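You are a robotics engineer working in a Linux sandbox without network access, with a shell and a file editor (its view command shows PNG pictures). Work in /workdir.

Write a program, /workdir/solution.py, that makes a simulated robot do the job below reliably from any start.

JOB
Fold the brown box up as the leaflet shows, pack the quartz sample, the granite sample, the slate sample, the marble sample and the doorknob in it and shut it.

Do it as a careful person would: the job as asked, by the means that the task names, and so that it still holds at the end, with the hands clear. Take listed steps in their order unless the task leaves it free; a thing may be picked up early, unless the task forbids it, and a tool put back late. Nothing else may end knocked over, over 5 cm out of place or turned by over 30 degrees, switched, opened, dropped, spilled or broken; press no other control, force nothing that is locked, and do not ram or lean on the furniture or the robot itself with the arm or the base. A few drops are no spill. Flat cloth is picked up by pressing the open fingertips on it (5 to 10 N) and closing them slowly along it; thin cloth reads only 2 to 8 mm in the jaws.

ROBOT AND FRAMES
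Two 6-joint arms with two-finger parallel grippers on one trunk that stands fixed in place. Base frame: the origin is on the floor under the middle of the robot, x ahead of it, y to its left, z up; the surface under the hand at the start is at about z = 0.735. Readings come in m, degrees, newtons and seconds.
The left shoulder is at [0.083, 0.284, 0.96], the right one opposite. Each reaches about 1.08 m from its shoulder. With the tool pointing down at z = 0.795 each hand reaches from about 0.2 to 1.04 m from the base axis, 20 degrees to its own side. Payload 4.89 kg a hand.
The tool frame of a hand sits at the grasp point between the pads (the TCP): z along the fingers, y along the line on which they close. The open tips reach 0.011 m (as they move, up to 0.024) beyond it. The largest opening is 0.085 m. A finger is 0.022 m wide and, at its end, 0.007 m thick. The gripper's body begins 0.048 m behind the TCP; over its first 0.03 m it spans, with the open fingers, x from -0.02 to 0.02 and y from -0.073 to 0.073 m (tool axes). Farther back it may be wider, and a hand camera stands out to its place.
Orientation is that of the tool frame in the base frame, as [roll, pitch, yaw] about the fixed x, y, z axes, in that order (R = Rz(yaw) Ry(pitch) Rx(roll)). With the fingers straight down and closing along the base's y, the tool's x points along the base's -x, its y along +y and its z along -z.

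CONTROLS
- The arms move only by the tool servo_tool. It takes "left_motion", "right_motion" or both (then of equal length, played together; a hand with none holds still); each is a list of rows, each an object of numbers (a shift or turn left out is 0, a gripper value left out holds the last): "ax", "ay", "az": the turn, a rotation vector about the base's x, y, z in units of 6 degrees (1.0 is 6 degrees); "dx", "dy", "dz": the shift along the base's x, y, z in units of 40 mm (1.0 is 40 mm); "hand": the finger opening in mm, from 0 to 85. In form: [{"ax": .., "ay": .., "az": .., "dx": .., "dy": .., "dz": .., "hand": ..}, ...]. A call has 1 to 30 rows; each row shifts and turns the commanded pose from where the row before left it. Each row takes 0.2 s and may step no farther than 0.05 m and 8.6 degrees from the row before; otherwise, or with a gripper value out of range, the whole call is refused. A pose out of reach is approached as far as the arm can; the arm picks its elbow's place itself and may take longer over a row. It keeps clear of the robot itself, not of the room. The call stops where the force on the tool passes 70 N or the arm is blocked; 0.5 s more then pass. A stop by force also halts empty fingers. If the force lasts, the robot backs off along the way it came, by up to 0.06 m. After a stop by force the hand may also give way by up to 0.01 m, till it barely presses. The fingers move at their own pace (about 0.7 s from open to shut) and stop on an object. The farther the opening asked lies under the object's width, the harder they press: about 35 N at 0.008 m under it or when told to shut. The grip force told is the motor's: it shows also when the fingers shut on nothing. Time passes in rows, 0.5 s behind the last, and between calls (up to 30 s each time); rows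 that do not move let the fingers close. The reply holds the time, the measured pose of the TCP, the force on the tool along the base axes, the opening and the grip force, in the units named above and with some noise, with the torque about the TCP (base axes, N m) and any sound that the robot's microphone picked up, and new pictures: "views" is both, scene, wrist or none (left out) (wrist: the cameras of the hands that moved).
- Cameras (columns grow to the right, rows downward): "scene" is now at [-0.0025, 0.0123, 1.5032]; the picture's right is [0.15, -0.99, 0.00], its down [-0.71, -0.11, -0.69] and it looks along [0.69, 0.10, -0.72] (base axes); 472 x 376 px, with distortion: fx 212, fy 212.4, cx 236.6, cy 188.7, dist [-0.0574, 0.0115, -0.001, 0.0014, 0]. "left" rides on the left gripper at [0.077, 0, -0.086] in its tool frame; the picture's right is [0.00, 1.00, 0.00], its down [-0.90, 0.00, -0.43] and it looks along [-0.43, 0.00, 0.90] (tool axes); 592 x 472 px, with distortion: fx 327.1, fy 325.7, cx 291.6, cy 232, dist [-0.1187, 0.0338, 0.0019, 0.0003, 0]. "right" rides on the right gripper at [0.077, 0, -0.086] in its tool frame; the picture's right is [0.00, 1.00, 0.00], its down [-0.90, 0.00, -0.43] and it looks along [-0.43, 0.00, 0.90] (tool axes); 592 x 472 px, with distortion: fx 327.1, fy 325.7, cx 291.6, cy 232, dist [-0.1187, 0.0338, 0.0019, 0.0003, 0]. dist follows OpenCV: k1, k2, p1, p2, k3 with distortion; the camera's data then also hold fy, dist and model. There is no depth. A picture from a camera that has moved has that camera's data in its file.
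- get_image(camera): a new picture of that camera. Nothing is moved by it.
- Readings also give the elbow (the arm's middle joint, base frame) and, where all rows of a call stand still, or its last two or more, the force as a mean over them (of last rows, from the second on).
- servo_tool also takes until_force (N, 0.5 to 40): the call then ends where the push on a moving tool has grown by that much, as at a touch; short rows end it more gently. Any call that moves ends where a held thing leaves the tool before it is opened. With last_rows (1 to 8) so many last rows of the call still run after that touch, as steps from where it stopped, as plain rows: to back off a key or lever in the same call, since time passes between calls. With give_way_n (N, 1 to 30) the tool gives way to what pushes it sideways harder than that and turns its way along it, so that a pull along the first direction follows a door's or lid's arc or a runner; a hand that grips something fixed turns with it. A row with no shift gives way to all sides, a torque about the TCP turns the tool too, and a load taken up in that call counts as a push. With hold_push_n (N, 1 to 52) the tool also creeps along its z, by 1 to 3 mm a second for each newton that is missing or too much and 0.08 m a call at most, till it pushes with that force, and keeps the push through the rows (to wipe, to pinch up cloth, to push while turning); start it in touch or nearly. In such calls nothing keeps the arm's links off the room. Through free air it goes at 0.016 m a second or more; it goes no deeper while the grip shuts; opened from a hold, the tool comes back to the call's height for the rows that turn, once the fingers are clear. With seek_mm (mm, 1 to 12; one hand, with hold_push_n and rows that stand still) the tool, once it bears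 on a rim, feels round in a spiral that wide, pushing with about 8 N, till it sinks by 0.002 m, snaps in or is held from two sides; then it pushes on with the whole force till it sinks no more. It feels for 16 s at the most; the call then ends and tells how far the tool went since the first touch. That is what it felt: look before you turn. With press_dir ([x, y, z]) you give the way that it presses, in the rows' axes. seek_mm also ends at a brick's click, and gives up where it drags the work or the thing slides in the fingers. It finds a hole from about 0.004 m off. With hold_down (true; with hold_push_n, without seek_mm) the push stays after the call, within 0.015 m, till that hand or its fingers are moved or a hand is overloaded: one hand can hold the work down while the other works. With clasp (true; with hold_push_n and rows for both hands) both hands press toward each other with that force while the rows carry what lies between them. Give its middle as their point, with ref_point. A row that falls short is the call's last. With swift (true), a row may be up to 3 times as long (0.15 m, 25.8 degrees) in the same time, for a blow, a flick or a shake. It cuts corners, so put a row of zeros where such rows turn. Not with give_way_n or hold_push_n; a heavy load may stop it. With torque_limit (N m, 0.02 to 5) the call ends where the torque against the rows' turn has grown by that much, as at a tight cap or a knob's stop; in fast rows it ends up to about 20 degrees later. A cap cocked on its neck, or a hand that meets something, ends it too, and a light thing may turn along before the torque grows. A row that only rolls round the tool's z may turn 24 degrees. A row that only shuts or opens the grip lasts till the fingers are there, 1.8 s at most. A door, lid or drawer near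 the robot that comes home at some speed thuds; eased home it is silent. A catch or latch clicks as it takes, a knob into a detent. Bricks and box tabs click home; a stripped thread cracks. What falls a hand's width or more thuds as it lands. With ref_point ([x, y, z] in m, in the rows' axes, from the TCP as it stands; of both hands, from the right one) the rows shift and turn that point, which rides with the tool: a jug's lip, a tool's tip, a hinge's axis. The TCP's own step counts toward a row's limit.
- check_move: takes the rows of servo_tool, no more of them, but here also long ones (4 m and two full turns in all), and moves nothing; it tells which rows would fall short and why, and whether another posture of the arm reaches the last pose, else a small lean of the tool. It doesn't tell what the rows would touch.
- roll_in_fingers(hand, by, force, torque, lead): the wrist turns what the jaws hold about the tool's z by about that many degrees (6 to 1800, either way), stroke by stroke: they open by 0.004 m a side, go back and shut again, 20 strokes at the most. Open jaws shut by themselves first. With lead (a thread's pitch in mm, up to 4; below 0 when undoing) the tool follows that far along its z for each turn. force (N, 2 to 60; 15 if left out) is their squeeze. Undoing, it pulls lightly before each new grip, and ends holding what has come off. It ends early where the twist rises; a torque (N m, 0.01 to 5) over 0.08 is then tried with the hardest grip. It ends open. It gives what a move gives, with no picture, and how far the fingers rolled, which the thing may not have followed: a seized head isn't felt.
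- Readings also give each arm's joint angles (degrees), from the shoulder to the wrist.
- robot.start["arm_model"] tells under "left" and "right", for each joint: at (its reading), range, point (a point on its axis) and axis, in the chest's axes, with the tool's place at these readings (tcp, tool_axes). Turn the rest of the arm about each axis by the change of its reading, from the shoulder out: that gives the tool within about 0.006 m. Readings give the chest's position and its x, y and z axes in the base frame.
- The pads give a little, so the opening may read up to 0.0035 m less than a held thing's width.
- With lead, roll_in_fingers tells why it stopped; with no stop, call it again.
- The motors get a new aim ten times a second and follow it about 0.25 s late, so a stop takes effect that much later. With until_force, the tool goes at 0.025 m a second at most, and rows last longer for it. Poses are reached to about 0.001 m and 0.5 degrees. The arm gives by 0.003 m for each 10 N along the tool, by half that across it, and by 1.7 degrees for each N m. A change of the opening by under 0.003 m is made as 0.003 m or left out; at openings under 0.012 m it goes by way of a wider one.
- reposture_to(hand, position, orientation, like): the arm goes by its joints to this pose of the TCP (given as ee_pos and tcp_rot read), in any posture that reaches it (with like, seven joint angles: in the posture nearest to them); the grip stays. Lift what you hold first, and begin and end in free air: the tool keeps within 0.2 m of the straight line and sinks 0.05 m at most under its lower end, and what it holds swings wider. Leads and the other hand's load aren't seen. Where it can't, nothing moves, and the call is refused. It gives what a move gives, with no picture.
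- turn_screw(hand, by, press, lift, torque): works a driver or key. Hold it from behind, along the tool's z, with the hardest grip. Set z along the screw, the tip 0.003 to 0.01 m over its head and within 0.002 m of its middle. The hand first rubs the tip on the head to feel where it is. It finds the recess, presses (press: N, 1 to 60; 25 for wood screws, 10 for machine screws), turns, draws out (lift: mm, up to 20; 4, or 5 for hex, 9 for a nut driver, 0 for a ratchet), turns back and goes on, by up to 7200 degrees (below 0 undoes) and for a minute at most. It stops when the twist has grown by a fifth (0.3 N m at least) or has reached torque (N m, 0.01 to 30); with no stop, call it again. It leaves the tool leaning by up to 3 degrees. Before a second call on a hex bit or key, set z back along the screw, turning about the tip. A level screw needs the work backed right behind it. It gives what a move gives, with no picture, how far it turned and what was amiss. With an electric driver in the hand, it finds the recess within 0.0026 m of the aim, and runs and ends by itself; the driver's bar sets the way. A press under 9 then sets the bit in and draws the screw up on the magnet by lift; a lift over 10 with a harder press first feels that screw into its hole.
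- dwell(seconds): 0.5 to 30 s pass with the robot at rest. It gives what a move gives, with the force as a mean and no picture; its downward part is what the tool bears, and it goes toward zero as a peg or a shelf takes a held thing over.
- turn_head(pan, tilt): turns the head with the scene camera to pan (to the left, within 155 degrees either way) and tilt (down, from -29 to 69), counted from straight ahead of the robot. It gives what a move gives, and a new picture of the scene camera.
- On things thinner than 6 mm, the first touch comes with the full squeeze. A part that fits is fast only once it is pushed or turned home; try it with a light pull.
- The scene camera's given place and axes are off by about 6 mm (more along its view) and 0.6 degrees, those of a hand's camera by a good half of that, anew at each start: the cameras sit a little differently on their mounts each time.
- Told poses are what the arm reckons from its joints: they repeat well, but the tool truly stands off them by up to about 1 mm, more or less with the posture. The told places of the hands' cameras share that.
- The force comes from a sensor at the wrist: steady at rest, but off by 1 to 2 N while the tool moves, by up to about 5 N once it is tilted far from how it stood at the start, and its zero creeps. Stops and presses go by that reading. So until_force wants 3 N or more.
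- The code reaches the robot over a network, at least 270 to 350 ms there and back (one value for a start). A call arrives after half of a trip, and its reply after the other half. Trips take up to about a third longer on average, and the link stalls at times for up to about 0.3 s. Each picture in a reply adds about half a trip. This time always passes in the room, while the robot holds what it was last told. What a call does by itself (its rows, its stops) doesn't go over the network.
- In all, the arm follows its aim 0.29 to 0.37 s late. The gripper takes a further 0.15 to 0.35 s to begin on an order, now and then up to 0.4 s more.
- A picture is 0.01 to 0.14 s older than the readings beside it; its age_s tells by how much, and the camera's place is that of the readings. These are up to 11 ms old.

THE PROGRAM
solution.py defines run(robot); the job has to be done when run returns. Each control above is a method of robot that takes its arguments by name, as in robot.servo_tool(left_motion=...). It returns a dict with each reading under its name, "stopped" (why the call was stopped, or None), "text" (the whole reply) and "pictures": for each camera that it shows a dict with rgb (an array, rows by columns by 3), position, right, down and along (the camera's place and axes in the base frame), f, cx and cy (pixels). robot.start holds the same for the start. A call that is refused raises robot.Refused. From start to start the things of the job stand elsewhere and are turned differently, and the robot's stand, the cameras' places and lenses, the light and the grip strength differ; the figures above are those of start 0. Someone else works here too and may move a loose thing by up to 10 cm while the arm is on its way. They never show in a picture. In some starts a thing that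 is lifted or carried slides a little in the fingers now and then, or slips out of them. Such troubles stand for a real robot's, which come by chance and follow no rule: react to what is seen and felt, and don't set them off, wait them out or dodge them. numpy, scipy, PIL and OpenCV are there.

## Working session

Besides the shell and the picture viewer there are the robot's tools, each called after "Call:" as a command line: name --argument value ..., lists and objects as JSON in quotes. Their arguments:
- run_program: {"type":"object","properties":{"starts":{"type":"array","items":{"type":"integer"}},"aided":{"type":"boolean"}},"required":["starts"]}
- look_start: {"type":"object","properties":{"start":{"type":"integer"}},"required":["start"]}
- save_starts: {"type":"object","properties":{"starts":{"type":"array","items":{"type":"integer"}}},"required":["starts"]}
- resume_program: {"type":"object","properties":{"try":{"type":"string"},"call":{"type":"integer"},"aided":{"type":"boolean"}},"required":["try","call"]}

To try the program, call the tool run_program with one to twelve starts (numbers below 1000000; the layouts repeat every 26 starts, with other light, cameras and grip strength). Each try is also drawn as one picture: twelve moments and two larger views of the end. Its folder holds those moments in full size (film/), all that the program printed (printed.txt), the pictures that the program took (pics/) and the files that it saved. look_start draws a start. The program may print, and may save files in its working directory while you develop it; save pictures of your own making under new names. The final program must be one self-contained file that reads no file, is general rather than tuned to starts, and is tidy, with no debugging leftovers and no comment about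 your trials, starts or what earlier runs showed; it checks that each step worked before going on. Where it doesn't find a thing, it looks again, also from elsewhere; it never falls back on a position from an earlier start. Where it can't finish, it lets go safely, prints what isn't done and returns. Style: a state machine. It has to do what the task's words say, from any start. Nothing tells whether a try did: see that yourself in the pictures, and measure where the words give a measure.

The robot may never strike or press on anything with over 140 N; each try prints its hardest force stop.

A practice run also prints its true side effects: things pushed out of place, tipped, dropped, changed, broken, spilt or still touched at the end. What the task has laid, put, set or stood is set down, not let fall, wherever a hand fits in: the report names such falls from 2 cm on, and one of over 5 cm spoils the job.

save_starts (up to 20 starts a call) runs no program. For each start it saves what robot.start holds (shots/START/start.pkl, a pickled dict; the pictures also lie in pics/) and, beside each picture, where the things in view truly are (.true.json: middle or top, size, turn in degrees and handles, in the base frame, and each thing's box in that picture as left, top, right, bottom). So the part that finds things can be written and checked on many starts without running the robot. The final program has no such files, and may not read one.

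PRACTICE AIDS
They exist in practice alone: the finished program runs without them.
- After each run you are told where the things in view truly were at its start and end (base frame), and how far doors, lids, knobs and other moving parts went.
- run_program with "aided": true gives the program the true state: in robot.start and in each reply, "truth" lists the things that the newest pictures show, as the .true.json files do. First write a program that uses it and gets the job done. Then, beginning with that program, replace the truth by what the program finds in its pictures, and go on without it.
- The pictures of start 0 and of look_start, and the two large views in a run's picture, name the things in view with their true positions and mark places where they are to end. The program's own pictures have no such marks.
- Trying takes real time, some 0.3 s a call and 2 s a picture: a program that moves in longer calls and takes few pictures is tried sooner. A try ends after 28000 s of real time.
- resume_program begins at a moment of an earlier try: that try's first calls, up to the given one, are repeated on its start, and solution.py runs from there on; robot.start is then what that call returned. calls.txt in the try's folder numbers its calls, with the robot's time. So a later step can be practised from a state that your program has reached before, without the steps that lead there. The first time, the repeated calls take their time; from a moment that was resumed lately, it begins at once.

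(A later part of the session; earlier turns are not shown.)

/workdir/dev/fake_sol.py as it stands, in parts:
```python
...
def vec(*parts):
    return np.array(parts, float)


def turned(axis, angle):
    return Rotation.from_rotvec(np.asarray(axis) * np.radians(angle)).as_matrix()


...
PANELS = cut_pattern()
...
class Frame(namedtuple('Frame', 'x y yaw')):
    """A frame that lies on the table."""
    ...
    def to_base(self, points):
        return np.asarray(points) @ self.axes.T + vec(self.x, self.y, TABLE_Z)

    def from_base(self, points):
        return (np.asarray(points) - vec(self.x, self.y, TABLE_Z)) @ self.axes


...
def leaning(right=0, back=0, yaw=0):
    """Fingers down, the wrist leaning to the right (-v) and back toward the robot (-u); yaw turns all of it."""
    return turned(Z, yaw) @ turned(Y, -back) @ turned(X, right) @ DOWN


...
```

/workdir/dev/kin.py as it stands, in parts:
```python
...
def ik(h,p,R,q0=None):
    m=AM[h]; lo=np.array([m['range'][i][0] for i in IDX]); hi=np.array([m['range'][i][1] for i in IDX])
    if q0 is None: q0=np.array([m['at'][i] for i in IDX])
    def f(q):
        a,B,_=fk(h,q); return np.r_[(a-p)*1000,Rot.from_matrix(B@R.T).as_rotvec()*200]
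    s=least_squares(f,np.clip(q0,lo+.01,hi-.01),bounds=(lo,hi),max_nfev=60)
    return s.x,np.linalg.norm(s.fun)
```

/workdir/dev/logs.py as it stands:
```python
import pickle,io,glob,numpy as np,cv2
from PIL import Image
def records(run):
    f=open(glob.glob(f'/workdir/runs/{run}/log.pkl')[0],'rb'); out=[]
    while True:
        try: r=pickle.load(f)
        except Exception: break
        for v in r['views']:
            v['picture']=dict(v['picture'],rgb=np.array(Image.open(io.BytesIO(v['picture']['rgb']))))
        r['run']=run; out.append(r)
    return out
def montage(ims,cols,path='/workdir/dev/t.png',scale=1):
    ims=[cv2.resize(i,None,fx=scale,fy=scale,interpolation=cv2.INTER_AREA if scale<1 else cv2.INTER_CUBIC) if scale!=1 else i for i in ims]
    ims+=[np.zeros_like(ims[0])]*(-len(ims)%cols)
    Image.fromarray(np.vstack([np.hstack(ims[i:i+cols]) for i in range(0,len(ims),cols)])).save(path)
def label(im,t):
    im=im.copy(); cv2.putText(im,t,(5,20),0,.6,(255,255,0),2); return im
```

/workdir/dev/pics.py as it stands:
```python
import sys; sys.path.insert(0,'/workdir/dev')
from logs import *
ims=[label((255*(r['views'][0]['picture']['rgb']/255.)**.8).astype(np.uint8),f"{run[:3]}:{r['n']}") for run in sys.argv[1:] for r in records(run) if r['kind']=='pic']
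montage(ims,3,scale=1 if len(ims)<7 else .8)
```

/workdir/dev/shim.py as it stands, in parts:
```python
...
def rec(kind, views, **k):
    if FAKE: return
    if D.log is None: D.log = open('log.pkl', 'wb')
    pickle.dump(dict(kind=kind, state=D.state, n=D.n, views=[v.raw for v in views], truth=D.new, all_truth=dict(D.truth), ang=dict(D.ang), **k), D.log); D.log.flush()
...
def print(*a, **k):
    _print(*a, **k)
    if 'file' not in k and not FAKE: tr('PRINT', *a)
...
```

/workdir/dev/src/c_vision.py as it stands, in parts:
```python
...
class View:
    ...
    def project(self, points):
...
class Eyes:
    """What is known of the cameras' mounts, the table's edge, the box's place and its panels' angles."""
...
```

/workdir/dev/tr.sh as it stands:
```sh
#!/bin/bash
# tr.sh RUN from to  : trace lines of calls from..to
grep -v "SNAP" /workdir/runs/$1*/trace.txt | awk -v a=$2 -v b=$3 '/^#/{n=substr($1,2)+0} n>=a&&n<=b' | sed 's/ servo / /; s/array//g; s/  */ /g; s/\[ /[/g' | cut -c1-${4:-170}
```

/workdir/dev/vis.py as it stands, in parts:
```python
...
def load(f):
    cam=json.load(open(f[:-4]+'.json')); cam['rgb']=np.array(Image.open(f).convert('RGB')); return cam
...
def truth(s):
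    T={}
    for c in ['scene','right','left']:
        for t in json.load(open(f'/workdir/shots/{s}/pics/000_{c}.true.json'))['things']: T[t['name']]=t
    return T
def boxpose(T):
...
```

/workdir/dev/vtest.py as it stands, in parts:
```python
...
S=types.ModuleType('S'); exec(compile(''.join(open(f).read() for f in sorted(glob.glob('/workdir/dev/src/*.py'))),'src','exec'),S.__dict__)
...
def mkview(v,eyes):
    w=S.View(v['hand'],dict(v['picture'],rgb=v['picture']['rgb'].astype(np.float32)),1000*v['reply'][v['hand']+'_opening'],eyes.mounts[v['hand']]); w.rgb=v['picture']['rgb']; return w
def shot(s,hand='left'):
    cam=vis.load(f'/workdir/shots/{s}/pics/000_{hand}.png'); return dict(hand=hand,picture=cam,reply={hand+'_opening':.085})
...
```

```bash
cd /workdir && cat > dev/rect.py <<'E'
"""rectified top views (box frame) of rec('pic') pictures: rect.py RUN [n..]"""
import sys; sys.path.insert(0,'/workdir/dev')
from vtest import *
def rect(r,u0=20,u1=220,v0=60,v1=340,k=1.8,z=4):
    e=S.Eyes(); v=mkview(r['views'][0],e); F=S.Frame(*r['frame'])
    T=r['views'][0]['truth']
    if 'brown box lid' in T and 'brown box lid flap' in T:
        a,b=[1000*np.array(T[n]['pivot'][:2]) for n in ('brown box lid','brown box lid flap')]
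        yaw=np.degrees(np.arctan2(*(b-a)[::-1]))-90; c=a-S.turned(S.Z,yaw)[:2,:2]@[0,129.7]; F=S.Frame(*c,yaw)
    U,V=np.meshgrid(np.arange(u0,u1,1/k),np.arange(v1,v0,-1/k))
    P=v.project(F.to_base(np.c_[U.ravel(),V.ravel(),np.full(U.size,z)])).reshape(*U.shape,2).astype(np.float32)
    im=cv2.remap((255*(v.rgb/255.)**.8).astype(np.uint8),P[...,0],P[...,1],cv2.INTER_CUBIC)
    for n,p in S.PANELS.items():
        cv2.polylines(im,[np.array([((a-u0)*k,(v1-b)*k) for a,b in p.outline]).astype(np.int32)],True,(255,255,255),1)
    return label(im,f"{r['run'][:3]}/{r['run'][9:]}:{r['n']}")
if __name__=='__main__':
    runs=[a for a in sys.argv[1:] if 'start' in a]; ns=[int(a) for a in sys.argv[1:] if 'start' not in a]
    ims=[rect(r) for run in runs for r in records(run) if r['kind']=='pic' and (not ns or r['n'] in ns)]
    montage(ims,4)
E
python3 dev/rect.py 043_start24 043_start22 8 26 33 39 14 44 53 61
```

```text
(no output)
```

View /workdir/dev/t.png

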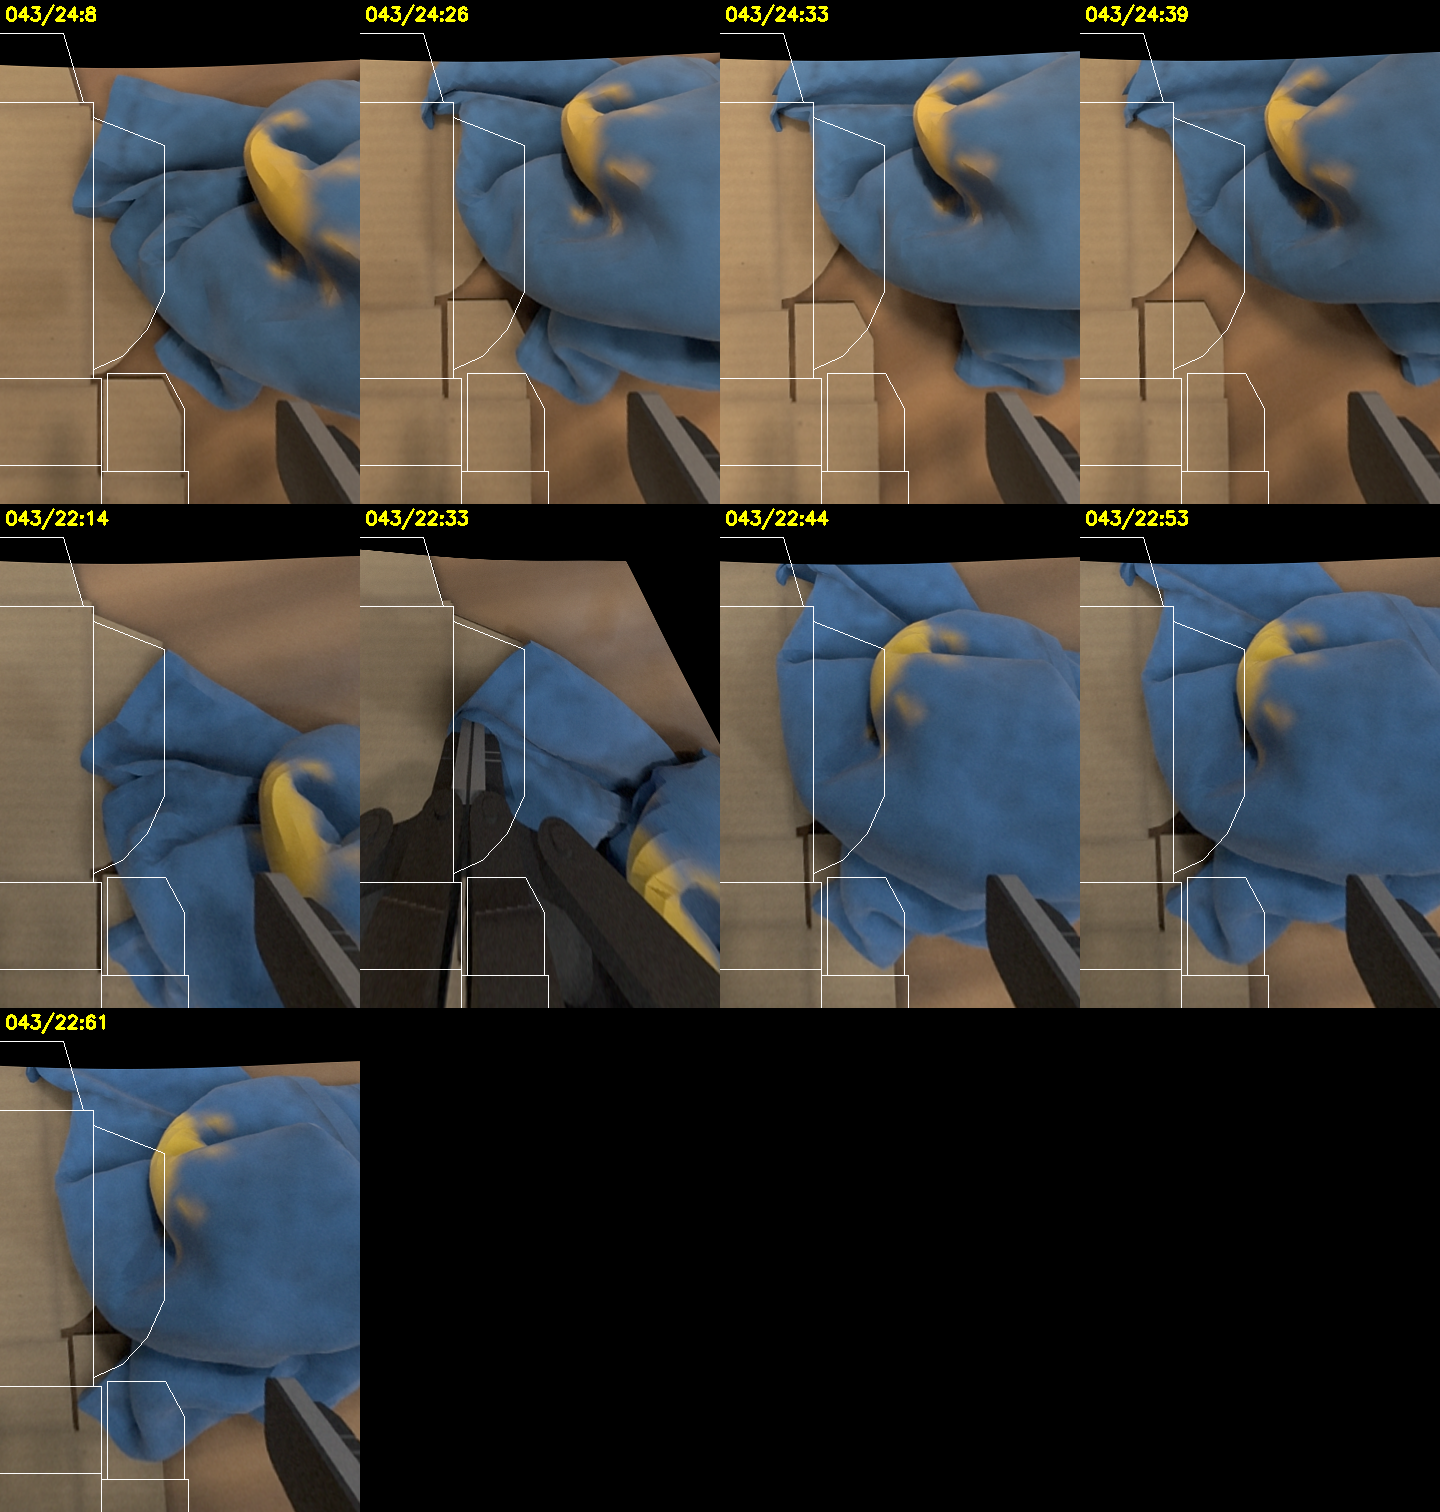

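```bash
cd /workdir && ls runs | grep -E '03[3-6]' ; for r in $(ls runs | grep -E '03[56]'); do echo "== $r"; dev/tr.sh $r 7 70 170 | grep -v picture | grep -v EYES; done; ls runs/035_start24 2>/dev/null
```

```text
033_start10
033_start22
033_start24
033_start5
034_start24
035_start24
036_start24
== 035_start24
#7 t15 free_blank L[164.9 230.3 114.2] f[-0.8 -0.1 0. ] w85.2 | b[-4.2 3.7] -0.1
#9 t20 free_blank R[-50.4 59.3 11.2] f[-1.4 -0.7 4.4] w80.4 | b[-4.7 3.7] -0.2
#10 t23 free_blank R[-50.4 59.9 10.6] f[-2.1 -3.5 34.1] w83.6g | b[-4.7 3.6] -0.2
#11 t26 free_blank L[92. 249.4 70.1] f[-0.5 0.3 -1.2] w56.4 | b[-4.3 3.8] -0.2
#12 t30 free_blank L[92.7 250.1 9.5] f[-0.6 0.1 0.9] w56.4 | b[-4.3 3.8] -0.2 stopped in row 2 (left hand): the force on the tool changed by as much as was asked; the com
#13 t32 free_blank L[92.4 249.8 8.6] f[-0.5 0.4 7.7] w56.8 | b[-4.3 3.8] -0.2
#14 t41 free_blank L[94.7 249.1 8.4] f[-0.4 -2.8 8.4] w4.4g | b[-4.4 4.1] -0.1
#15 t43 free_blank L[100.9 252.5 12.1] f[-8.9 -4.8 -1.1] w4.1g | b[-4. 4.1] -0.5
#16 t46 free_blank L[109.2 254.6 14.4] f[-13.7 -9.1 -2.3] w4.1g | b[-3.3 4.7] -1.9
#17 t48 free_blank L[118.7 257.2 17.3] f[-15.7 -13.5 -2.8] w4.1g | b[-2.2 5.5] -3.7
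#19 t51 free_blank L[129. 262.6 21.2] f[-15.4 -10.7 -2.5] w4.1g | fw=-3 B=4 b[-1.5 5.8] -4.7
#20 t54 free_blank L[138.4 263.9 23.6] f[-18.5 -15.9 -3.4] w4.1g | fw=-4 B=5 b[-0.6 5.7] -6.6
#21 t56 free_blank L[149.2 269.3 27.8] f[-16.5 -14. -4. ] w4.1g | B=6 b[4.2 11.9] -8.8
#23 t60 free_blank L[160. 273.5 29.6] f[-14.7 -12.9 -3.5] w4.1g | B=6 b[8.3 16.9] -10.8
#24 t62 free_blank L[168.6 277. 28.1] f[-0.2 0.7 -0.7] w4.1g | B=5 b[17.9 27.6] -11.3 stops so far: 1, the hardest at 70 N stopped in row 5 (right hand): the force on the
#25 t63 free_blank L[168.6 276.4 23. ] f[-0.3 0.5 -0.9] w4.1g | b[16.8 26.9] -11.5 stops so far: 1, the hardest at 70 N stopped in row 2 (right hand): LEFT
#26 t66 free_blank L[168.8 276.9 11.1] f[0.4 0.6 0.4] w4.1g | b[16.5 26.4] -11.6 stops so far: 1, the hardest at 70 N stopped in row 7 (left hand): the force on the tool 
#27 t68 free_blank L[168. 276.3 11.3] f[0. 0.6 -0.3] w13.9 | b[16.3 26.3] -11.8 stops so far: 1, the hardest at 70 N
#28 t70 free_blank L[167.4 275.5 110.4] f[-0.5 0.3 -0.8] w13.9 | b[16.5 26.5] -11.7 stops so far: 1, the hardest at 70 N
#29 t72 free_blank R[-40.3 68.5 127.6] f[-1.4 -0.4 0. ] w79.6 | b[16.5 26.3] -11.8 stops so far: 1, the hardest at 70 N
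PRINT Could not free_blank: stopped in row 5 (right hand): the force on the tool passed its limit at 70 N (the readings are from after the stop); the commanded pose is no
PRINT Not done: free_blank; place_blank; calibrate; fold_far_side; fold_near_side; fold_front_ears; square_sides; raise_front; roll_front; lock_front; shift_box; fold_bac
PRINT END t72 n29 {}
== 036_start24
#7 t15 free_blank L[120.1 234.3 44.8] f[-0.6 0.3 0.2] w85.2 | b[-4.2 3.8] -0.2
#9 t21 free_blank R[-29.6 59.7 11.3] f[-1.7 -0.3 4.1] w80.4 | b[-4.7 3.7] -0.3
#10 t24 free_blank R[-29.9 60. 10.5] f[-1.2 -3.6 34.9] w83.6g | b[-4.3 3.8] -0.2
#11 t26 free_blank L[84.9 244.6 70.3] f[-0.5 0.3 -1.2] w50.3 | b[-4.3 3.8] -0.2
#12 t30 free_blank L[85.1 245.4 8. ] f[-0.4 0.3 1.2] w50.3 | b[-4.3 3.8] -0.2 stopped in row 2 (left hand): the force on the tool changed by as much as was asked; the com
#13 t32 free_blank L[85. 245.2 7.6] f[-0.4 0.7 7.3] w50.8 | b[-4.3 3.8] -0.2
#14 t34 free_blank L[87. 246.3 8.9] f[-1. 0.1 0.8] w19.2 | b[-4.3 6.5] -1.2 stops so far: 1, the hardest at 138 N stopped in row 3 (left hand): the force on the tool pass
#15 t38 free_blank L[81.8 255.7 14.1] f[0.1 -0.2 -1. ] w19.2 | b[-3.3 8.6] -0.5 stops so far: 1, the hardest at 138 N
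#16 t40 free_blank L[76.6 265.2 14.9] f[0.1 -1.9 -0.6] w19.6 | b[-3.8 10. ] 0.5 stops so far: 1, the hardest at 138 N
#18 t44 free_blank L[75.1 275.3 15.4] f[-0. -0.1 -0.9] w19.2 | b[-3.8 10. ] 0.5 stops so far: 1, the hardest at 138 N
#19 t46 free_blank L[74.9 285.7 16.8] f[-0.7 -0.2 -1. ] w19.2 | b[-3.8 10. ] 0.5 stops so far: 1, the hardest at 138 N
#21 t49 free_blank L[74.7 295.6 18. ] f[0.2 0.5 -1.3] w19.2 | b[-3.6 9.9] 0.6 stops so far: 1, the hardest at 138 N
#22 t51 free_blank L[74.6 305.5 17.5] f[-1. 0.3 -1. ] w19.2 | b[-3.6 9.9] 0.6 stops so far: 1, the hardest at 138 N
#24 t55 free_blank L[74.6 315.5 17.9] f[-0.5 0.1 -1.2] w19.2 | b[-3.6 9.9] 0.6 stops so far: 1, the hardest at 138 N
#25 t57 free_blank L[75.3 325.4 17.2] f[-0.3 0.2 -1.4] w19.2 | b[-3.5 10. ] 0.6 stops so far: 1, the hardest at 138 N
#27 t60 free_blank L[74.7 325.3 19.1] f[-0.3 0.2 -1.4] w40.5 | b[-3.4 9.9] 0.6 stops so far: 1, the hardest at 138 N
#28 t62 free_blank L[74.5 325. 90.8] f[-0.4 0.3 -1.4] w40.5 | b[-3.5 9.9] 0.6 stops so far: 1, the hardest at 138 N
#29 t64 free_blank L[119.6 254.6 75.7] f[-0.7 0.4 0.1] w85.2 | b[-3.5 9.9] 0.6 stops so far: 1, the hardest at 138 N
PRINT END t64 n30 {}
calls.txt
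film
film.png
log.pkl
pics
printed.txt
solution.py
trace.txt
```

```bash
cd /workdir && tail -45 runs/035_start24/solution.py; echo ------; tail -42 runs/036_start24/solution.py | head -24; grep -n "def cloth_on_blank" -A28 dev/src/c_vision.py; cat dev/kin.py | head -70; cat dev/fake.py | head -60
```

```text
               angles={k: round(float(v), 1) for k, v in e.angles.items()}, things=plain(self.things), bent_to={k: float(v) for k, v in self.bent_to.items()}, visits=dict(self.visits), heard=self.hands.heard,
               told={k: float(v) for k, v in self.hands.told_opening.items()}, mounts={k: list(map(float, v)) for k, v in e.mounts.items()})))
        nxt = f(self)
        if VERBOSE: print(f"#{D.n} {name}->{nxt} t{self.hands.reply['clock']:.0f}", angs())
        return nxt
    setattr(Job, name, g)
for _n in Job.STEPS: wrap(_n)
USUAL = dict(pack=6, place_blank=2, fold_front_ears=2, fold_back_ears=2, fold_wings=2)
def run(robot):
    note(robot.start)
    job = D.job = Job(robot)
    if SNAP:
        job.state = SNAP['state']; D.n = SNAP.get('n', 0); job.holder = SNAP['holder']; job.eyes.edge = SNAP['edge']; job.goal_y = SNAP['goal_y']; job.cloth = SNAP['cloth']; job.hands.frame = job.eyes.frame = Frame(*SNAP['frame']); job.eyes.angles.update(SNAP['angles'])
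        job.things = {k: Thing(THINGS[k][0], Frame(*v['frame']), v['floor'], v['fit'], np.array(v['look'])) for k, v in SNAP['things'].items()}; job.bent_to = SNAP['bent_to']; job.visits.update(SNAP['visits']); job.visits[job.state] -= 1
        job.hands.told_opening.update(SNAP['told']); job.hands.heard += SNAP['heard']; job.eyes.mounts = {k: np.array(v) for k, v in SNAP['mounts'].items()}
    job.STEPS = {k: k for k in Job.STEPS}
    try: job.run()
    except Stop: pass
    print('END', f"t{job.hands.reply['clock']:.0f}", f'n{D.n}', angs(), {k: v for k, v in job.visits.items() if v > USUAL.get(k, 1)})

def free_blank(self):
    D.state='free_blank'; hands=self.hands
    def snap(p=None,h='left'):
        v=self.view(h,p); rec('pic',[v])
    look=Pose(vec(165,230,115),leaning(back=8),85)
    snap(look)
    self.hold('right', Pose(vec(-50, 60, 9), leaning(back=40, yaw=50), 80))
    p=Pose(vec(92,250,70),leaning(back=20,yaw=10),56)
    hands.go('left',p)
    hands.go('left', at_height(p, 3), touch=5)
    hands.hold_down('left',8)
    hands.call('servo_tool',left_motion=[{'hand':float(w)} for w in (48,40,32,24,16,0,0,0,0)],hold_push_n=8,press_dir=[0,0,-1])
    hands.told_opening['left']=0; hands.bear('left')
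    p=shifted(hands.pose('left'),z=2)
    for k in range(1,10):
        hands.go('left',shifted(p,u=10*k,v=4*k,z=min(k*4,25)),step=4,rest=3,carrying=True)
        if k in (3,6,9): snap()
    hands.grip('left',40)
    hands.rise('left',90)
    snap(look)
    self.let_go()
    self.drag_box(-105, Frame(*hands.frame.to_base(-35 * X)[:2], hands.frame.yaw))
    snap(shifted(look,u=20))
    raise Stop
Job.free_blank=free_blank
------
               told={k: float(v) for k, v in self.hands.told_opening.items()}, mounts={k: list(map(float, v)) for k, v in e.mounts.items()})))
        nxt = f(self)
        if VERBOSE: print(f"#{D.n} {name}->{nxt} t{self.hands.reply['clock']:.0f}", angs())
        return nxt
    setattr(Job, name, g)
for _n in Job.STEPS: wrap(_n)
USUAL = dict(pack=6, place_blank=2, fold_front_ears=2, fold_back_ears=2, fold_wings=2)
def run(robot):
    note(robot.start)
    job = D.job = Job(robot)
    if SNAP:
        job.state = SNAP['state']; D.n = SNAP.get('n', 0); job.holder = SNAP['holder']; job.eyes.edge = SNAP['edge']; job.goal_y = SNAP['goal_y']; job.cloth = SNAP['cloth']; job.hands.frame = job.eyes.frame = Frame(*SNAP['frame']); job.eyes.angles.update(SNAP['angles'])
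        job.things = {k: Thing(THINGS[k][0], Frame(*v['frame']), v['floor'], v['fit'], np.array(v['look'])) for k, v in SNAP['things'].items()}; job.bent_to = SNAP['bent_to']; job.visits.update(SNAP['visits']); job.visits[job.state] -= 1
        job.hands.told_opening.update(SNAP['told']); job.hands.heard += SNAP['heard']; job.eyes.mounts = {k: np.array(v) for k, v in SNAP['mounts'].items()}
    job.STEPS = {k: k for k in Job.STEPS}
    try: job.run()
    except Stop: pass
    print('END', f"t{job.hands.reply['clock']:.0f}", f'n{D.n}', angs(), {k: v for k, v in job.visits.items() if v > USUAL.get(k, 1)})

def free_blank(self):
    D.state='free_blank'; hands=self.hands
    def snap(p=None,h='left'):
        v=self.view(h,p); rec('pic',[v])
    look=Pose(vec(120,235,45),leaning(back=8),85)
499:    def cloth_on_blank(self, view):
500-        """If blue cloth reaches the flat box's far edge: a spot (u, v) on the cloth, just off that edge."""
501-        points = grid(np.arange(40, 200, 2), np.arange(0, 330, 2), (CARD,)).reshape(80, -1, 3)
502-        blue = ndimage.binary_opening(view.at(view.clear & (view.warmth < BLUE), self.frame.to_base(points)))
503-        off_card = 2 * ndimage.distance_transform_edt(self.box.panel_at(points) < 0)
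504-        patches, count = ndimage.label(blue & (off_card < 5))
505-        sizes = np.bincount(patches.ravel(), minlength=2)[1:]
506-        if sizes.max() < 6:
507-            return None
508-        middle = points[patches == 1 + sizes.argmax()].mean(axis=0)
509-        inside = np.minimum(2 * ndimage.distance_transform_edt(blue), 12)
510-        merit = inside - np.abs(off_card - 16) - np.linalg.norm(points - middle, axis=-1) / 4
511-        return points.reshape(-1, 3)[merit.argmax(), :2]
512-
513-    def solids(self, view, spots, least_fit, scatter=np.inf):
514-        """All samples and knobs that lie about any of these spots. Within scatter of a fall they may lie anyhow."""
515-        found = [thing for thing in fit_solids(view, UPRIGHT, spots) if thing.fit > least_fit]
516-        spots = spots[[any(np.hypot(*(spot - fall)) < scatter for fall in self.falls) for spot in spots]]
517-        for solids, doubt in ((TOPPLED, 0.03), (LEANING, 0.06)):
518-            plain = [thing for thing in found if thing.fit > 0.25]
519-            spots = spots[[all(apart(thing, spot) > 20 for thing in plain) for spot in spots]]
520-            found += [thing._replace(fit=thing.fit - doubt) for thing in fit_solids(view, solids, spots)
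521-                      if thing.fit - doubt > SURE_FIT]
522-        return distinct(found)
523-
524-    def things(self, view):
525-        """The samples and knobs that the view shows outside the box."""
526-        spots = grid(self.edge + np.arange(6, 350, 12), view.position[1] + around(250, 12))
527-        outside = np.abs(self.frame.from_base(np.c_[spots, np.zeros(len(spots))])[:, :2]).max(axis=1) > 72
import pickle,numpy as np
from scipy.spatial.transform import Rotation as Rot
from scipy.optimize import least_squares
AM=pickle.load(open('/workdir/shots/0/start.pkl','rb'))['arm_model']
IDX=[0,1,3,4,5,6]
def fk(h,q):
    m=AM[h]; R=np.eye(3); t=np.zeros(3); pts=[]
    for k,i in enumerate(IDX):
        p=np.array(m['point'][i]); a=np.array(m['axis'][i]); a=a/np.linalg.norm(a)
        pts.append(R@p+t+[0,0,.96])
        Q=Rot.from_rotvec(a*np.radians(q[k]-m['at'][i])).as_matrix()
        t=t+R@(p-Q@p); R=R@Q
    return R@np.array(m['tcp'])+t+[0,0,.96],R@np.array(m['tool_axes']).T,np.array(pts)
def ik(h,p,R,q0=None):
    m=AM[h]; lo=np.array([m['range'][i][0] for i in IDX]); hi=np.array([m['range'][i][1] for i in IDX])
    if q0 is None: q0=np.array([m['at'][i] for i in IDX])
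    def f(q):
        a,B,_=fk(h,q); return np.r_[(a-p)*1000,Rot.from_matrix(B@R.T).as_rotvec()*200]
    s=least_squares(f,np.clip(q0,lo+.01,hi-.01),bounds=(lo,hi),max_nfev=60)
    return s.x,np.linalg.norm(s.fun)
"""kinematic stand-in: runs the dev build with nominal outcomes, checks reach of every row"""
import sys,json,pickle,subprocess,numpy as np
sys.path.insert(0,'/workdir/dev'); import kin,vis
from scipy.spatial.transform import Rotation as Rot
if 'NB' not in __import__('os').environ: subprocess.run('python3 /workdir/dev/build.py fake=1 out=/workdir/dev/fake_sol.py',shell=True)
import fake_sol as S
class Refused(Exception): pass
class Fake:
    Refused=Refused
    def __init__(s,k):
        s.st=pickle.load(open(f'/workdir/shots/{k}/start.pkl','rb')); s.T=vis.truth(k); s.t=0; s.bad={}; s.calls=0; s.pics=0; s.margin={}
        s.p={h:np.array(s.st[h+'_ee_pos']) for h in S.HANDS}; s.R={h:Rot.from_euler('xyz',s.st[h+'_tcp_rot'],degrees=True).as_matrix() for h in S.HANDS}
        s.w={h:85. for h in S.HANDS}; s.q={h:np.array(s.st[h+'_joint angles'])[kin.IDX] for h in S.HANDS}; s.f={h:np.zeros(3) for h in S.HANDS}
        s.start=s.rep(); s.start['truth']=list(s.T.values())
    def rep(s):
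        r=dict(stopped=None,text='heard: click, click',clock=s.t,pictures={'left':None,'right':None})
        for h in S.HANDS:
            w=s.w[h]
            if S.D.state=='roll_front' and w==0: w=9.2
            g=S.D.state=='pack' and w==12
            if g: w=36
            r.update({h+'_ee_pos':s.p[h].tolist(),h+'_tcp_rot':Rot.from_matrix(s.R[h]).as_euler('xyz',degrees=True).tolist(),h+'_opening':w/1000,h+'_gripper_force':35*g,h+'_ft_force':s.f[h].tolist()})
        return r
    def servo_tool(s,**k):
        s.calls+=1
        for h in S.HANDS:
            rows=k.get(h+'_motion')
            if not rows: continue
            assert len(rows)<=30
            s.f[h]=np.array([0,0,35.]) if k.get('hold_down') else np.zeros(3)
            for i,r in enumerate(rows):
                d=np.array([r.get(a,0) for a in ('dx','dy','dz')])*.04; a=np.array([r.get(a,0) for a in ('ax','ay','az')])*6
                assert np.linalg.norm(d)<=.05 and np.linalg.norm(a)<=8.6
                s.p[h]=s.p[h]+d; s.R[h]=Rot.from_rotvec(a,degrees=True).as_matrix()@s.R[h]; s.w[h]=r.get('hand',s.w[h])
                if (i%3==2 or i==len(rows)-1) and (d.any() or a.any()) or i==len(rows)-1:
                    q,e=kin.ik(h,s.p[h],s.R[h],s.q[h]); s.q[h]=q; key=(S.D.state,h[0])
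                    if e>1: s.bad[key]=max(s.bad.get(key,0),round(e))
                    elif q[2]<14: s.margin[key]=min(s.margin.get(key,99),round(q[2]))
                    if q[2]<10: s.q[h]=np.r_[q[:2],15,q[3:]]
        s.t+=len(k.get('left_motion') or k['right_motion'])*.2+.85
        return s.rep()
    def dwell(s,seconds): s.t+=seconds+.35; return s.rep()
    def get_image(s,camera): s.t+=.5; s.pics+=1; return s.rep()
NOM={'fold_far_side':{'far side':89},'fold_near_side':{'near side':93,'near front ear':-30,'far front ear':-30},'fold_front_ears':{'near side':82,'far side':84},
 'square_sides':{'near side':90,'far side':90},'shift_box':{'near back ear':-28,'far back ear':-28},'fold_flap':{'flap':68},'free_lid':{'back wall':31}}
ED=json.load(open('/workdir/dev/edges.json'))
def one(k):
    r=Fake(k); E=S.RealEyes; S.D.truth={}
    c,yaw=vis.boxpose({n:t for n,t in r.T.items() if 'centre' in t})
    def fb(self,v):
        self.frame=S.Frame(c[0]*1000,c[1]*1000,np.degrees(yaw)) if S.D.state=='survey' else S.D.job.hands.frame; return True
    def track(self,v,names,panels,cases,least): self.angles.update(cases[0]); self.angles.update(NOM.get(S.D.state,{})); return True
    def fe(self,v): self.edge=ED[k][2]; return True
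    def th(n): return S.Thing(S.UPRIGHT[n=='doorknob'],S.Frame(*(np.array(r.T[n]['centre'][:2])*1000),r.T[n]['yaw']+90*(r.T[n]['size'][0]<r.T[n]['size'][1])),8,1,np.array(S.THINGS[n][1]))
    E.find_blank=fb; E.track=track; E.calibrate=lambda s,v,f:True; E.find_edge=fe; E.closer=lambda s,v,t:t
    E.things=lambda s,v:[th(n) for n in S.THINGS]
    E.cloth_on_blank=lambda s,v: np.array([130,200.]) if k in (5,6,10,17,22,24) and not S.D.job.visits['free_blank'] else None
    E.contents=lambda s,v:[S.Thing(S.UPRIGHT[n=='doorknob'],S.Frame(*s.frame.to_base(S.vec(*S.PLACES[n],0))[:2],0),1.5,1,0) for n in list(S.THINGS)[:S.D.job.visits['pack']-1]]
    op=S.peel; S.peel=lambda *a,**k:op(*a,**k) or True
    S.run(r); S.peel=op
```

```bash
cd /workdir && python3 dev/pics.py 035_start24 036_start24
```

```text
(no output)
```

View /workdir/dev/t.png

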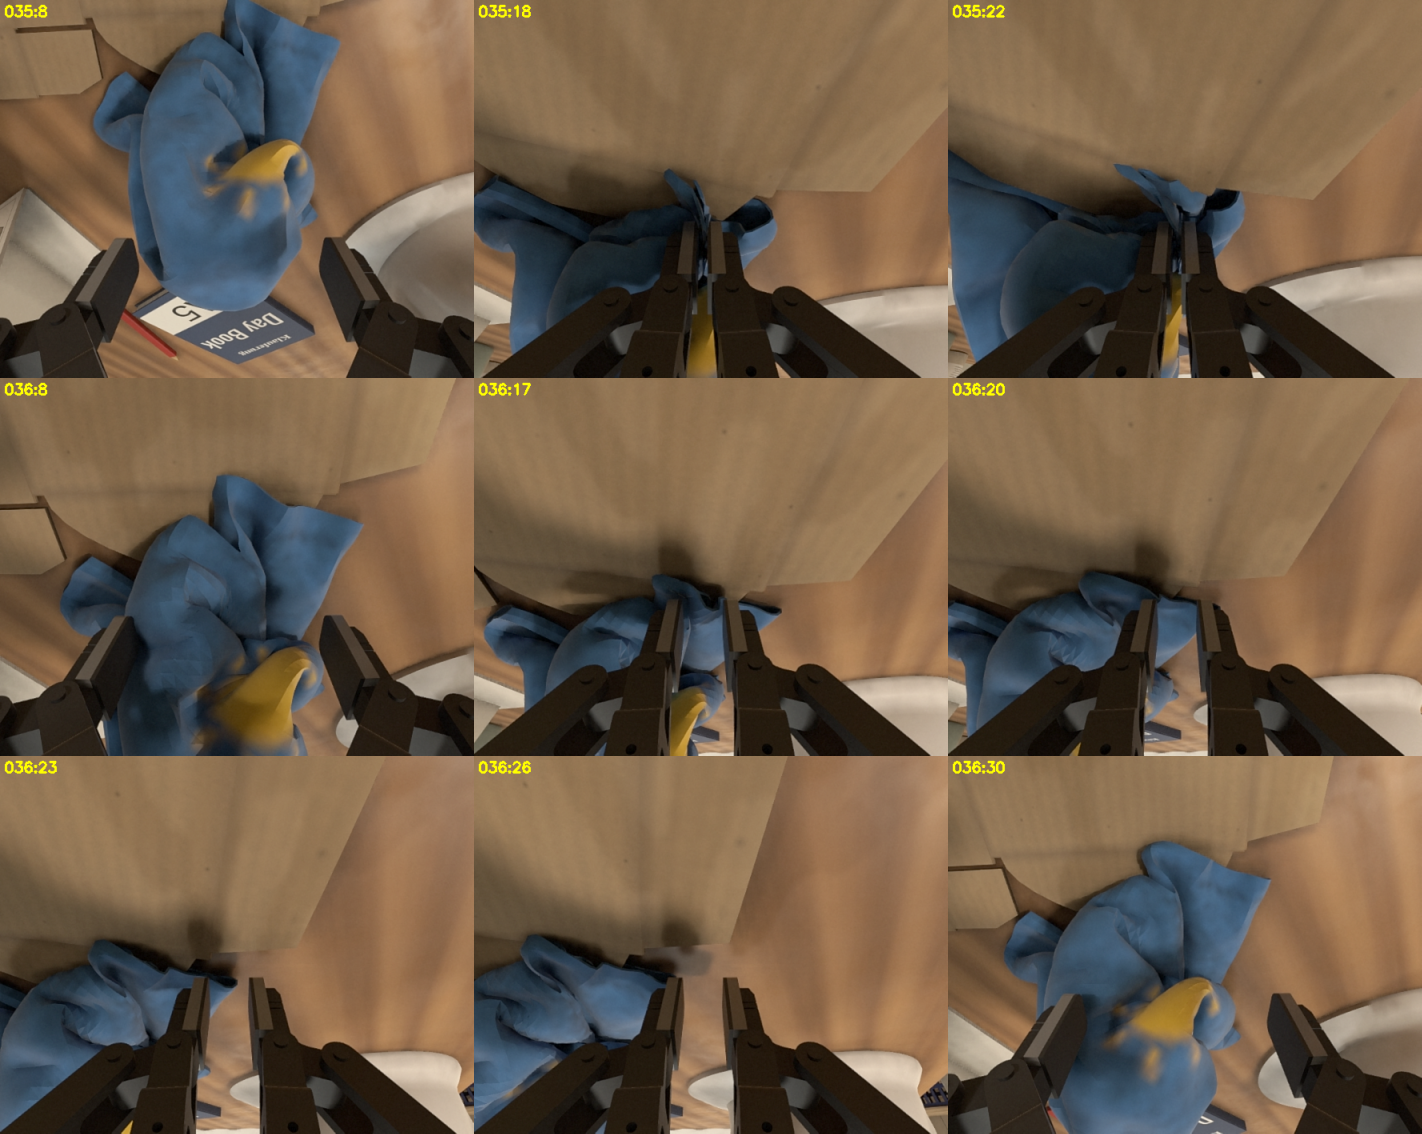

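```bash
cd /workdir
cat > dev/t3.py <<'E'
import sys; sys.path.insert(0,'/workdir/dev')
from vtest import *
import kin,pickle
ED=json.load(open('dev/edges.json'))
for k in (5,6,10,17,22,24):
    T=vis.truth(k); c,yaw=vis.boxpose({n:t for n,t in T.items() if 'centre' in t}); F=S.Frame(c[0]*1000,c[1]*1000,np.degrees(yaw))
    print(k,np.array(F),'edge',ED[k][2],{n:(F.from_base(1000*np.array(t['centre']))[:2].round().tolist(),(1000*np.array(t['size'])).round().tolist()) for n,t in T.items() if 'centre' in t and 'brown' not in n and n not in S.THINGS})
    for uv in ((40,220),(-40,220),(-90,200),(-50,145),(-60,100),(55,40)):
        p=F.to_base(S.vec(*uv,3)); d=p[:2]-(60,-420); az=np.degrees(np.arctan2(d[1],d[0])); out=[]
        for lean in (30,40,50,55,60):
            R=S.leaning(back=lean,yaw=az); q,e=kin.ik('right',(p-11*R[:,2])/1000,R); out.append(f'{e:.0f}/{q[2]:.0f}')
        print('   ',uv,round(np.hypot(*d)),round(az-F.yaw),out)
E
python3 dev/t3.py; python3 -c "import mujoco; print(mujoco.__version__)"
```

```text
5 [794.  190.   -8.2] edge 600.0 {'blue swatch board': ([48.0, -293.0], [120.0, 230.0, 8.0])}
    (40, 220) 1151 54 ['96/2', '83/2', '74/2', '72/2', '72/2']
    (-40, 220) 1105 57 ['56/2', '40/2', '30/2', '28/2', '28/2']
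    (-90, 200) 1062 59 ['19/2', '0/2', '0/20', '0/22', '0/22']
    (-50, 145) 1037 55 ['0/6', '0/28', '0/35', '0/36', '0/35']
    (-60, 100) 995 54 ['0/38', '0/47', '0/51', '0/52', '0/51']
    (55, 40) 1021 47 ['0/24', '0/36', '0/42', '0/43', '0/42']
6 [751. 173. -10.] edge 550.0 {'blue swatch board': ([45.0, -280.0], [120.0, 230.0, 8.0])}
    (40, 220) 1111 56 ['61/2', '46/2', '36/2', '34/2', '34/2']
    (-40, 220) 1069 60 ['25/2', '7/2', '0/13', '0/16', '0/16']
    (-90, 200) 1027 62 ['0/19', '0/34', '0/39', '0/40', '0/40']
    (-50, 145) 999 58 ['0/36', '0/45', '0/49', '0/50', '0/50']
    (-60, 100) 956 57 ['0/52', '0/59', '0/62', '0/63', '0/63']
    (55, 40) 977 50 ['0/45', '0/53', '0/57', '0/57', '0/57']
10 [869.  236.   -5.4] edge 650.0 {'blue swatch board': ([9.0, -293.0], [120.0, 230.0, 8.0])}
    (40, 220) 1231 50 ['171/2', '160/2', '153/2', '151/2', '151/2']
    (-40, 220) 1182 53 ['125/2', '112/2', '105/2', '103/2', '103/2']
    (-90, 200) 1136 55 ['83/2', '69/2', '60/2', '58/2', '58/2']
    (-50, 145) 1116 52 ['66/2', '50/2', '41/2', '38/2', '38/2']
    (-60, 100) 1075 51 ['30/2', '12/2', '0/2', '0/8', '0/8']
    (55, 40) 1109 44 ['59/2', '43/2', '33/2', '31/2', '31/2']
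17 [777. 189. -19.] edge 600.0 {'blue swatch board': ([118.0, -288.0], [120.0, 230.0, 8.0])}
    (40, 220) 1153 63 ['99/2', '85/2', '77/2', '75/2', '74/2']
    (-40, 220) 1119 67 ['68/2', '53/2', '44/2', '41/2', '41/2']
    (-90, 200) 1082 69 ['36/2', '18/2', '7/2', '5/2', '5/2']
    (-50, 145) 1046 66 ['6/2', '0/22', '0/30', '0/31', '0/31']
    (-60, 100) 1001 65 ['0/35', '0/44', '0/49', '0/50', '0/49']
    (55, 40) 1004 58 ['0/34', '0/44', '0/48', '0/49', '0/49']
22 [815.  239.  -11.3] edge 600.0 {}
    (40, 220) 1205 57 ['147/2', '135/2', '128/2', '126/2', '126/2']
    (-40, 220) 1164 61 ['109/2', '95/2', '87/2', '85/2', '85/2']
    (-90, 200) 1122 62 ['71/2', '56/2', '47/2', '45/2', '45/2']
    (-50, 145) 1094 59 ['46/2', '30/2', '19/2', '17/2', '17/2']
    (-60, 100) 1050 58 ['10/2', '0/19', '0/28', '0/29', '0/29']
    (55, 40) 1068 51 ['24/2', '6/2', '0/15', '0/17', '0/17']
24 [698.  205.  -30.6] edge 550.0 {'blue swatch board': ([188.0, -273.0], [120.0, 230.0, 8.0])}
    (40, 220) 1116 76 ['66/2', '50/2', '41/2', '39/2', '38/2']
    (-40, 220) 1099 80 ['51/2', '35/2', '24/2', '22/2', '22/2']
    (-90, 200) 1072 82 ['28/2', '10/2', '0/9', '0/13', '0/12']
    (-50, 145) 1024 80 ['0/22', '0/35', '0/41', '0/41', '0/41']
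    (-60, 100) 978 80 ['0/45', '0/53', '0/56', '0/57', '0/57']
    (55, 40) 947 72 ['0/55', '0/62', '0/65', '0/65', '0/65']
3.10.0
```

```bash
cd /workdir && cat > dev/t4.py <<'E'
import sys; sys.path.insert(0,'/workdir/dev')
from rect import *
ims=[]
for k in (5,6,10,17,22,24):
    T=vis.truth(k); c,yaw=vis.boxpose({n:t for n,t in T.items() if 'centre' in t}); F=(c[0]*1000,c[1]*1000,np.degrees(yaw))
    v=shot(k); v['truth']={}
    ims.append(rect(dict(views=[v],frame=F,run=f'xxx_start{k}',n=0),u0=20,u1=330,v0=20,v1=360,k=1.5))
montage(ims,3)
E
python3 dev/t4.py
```

```text
(no output)
```

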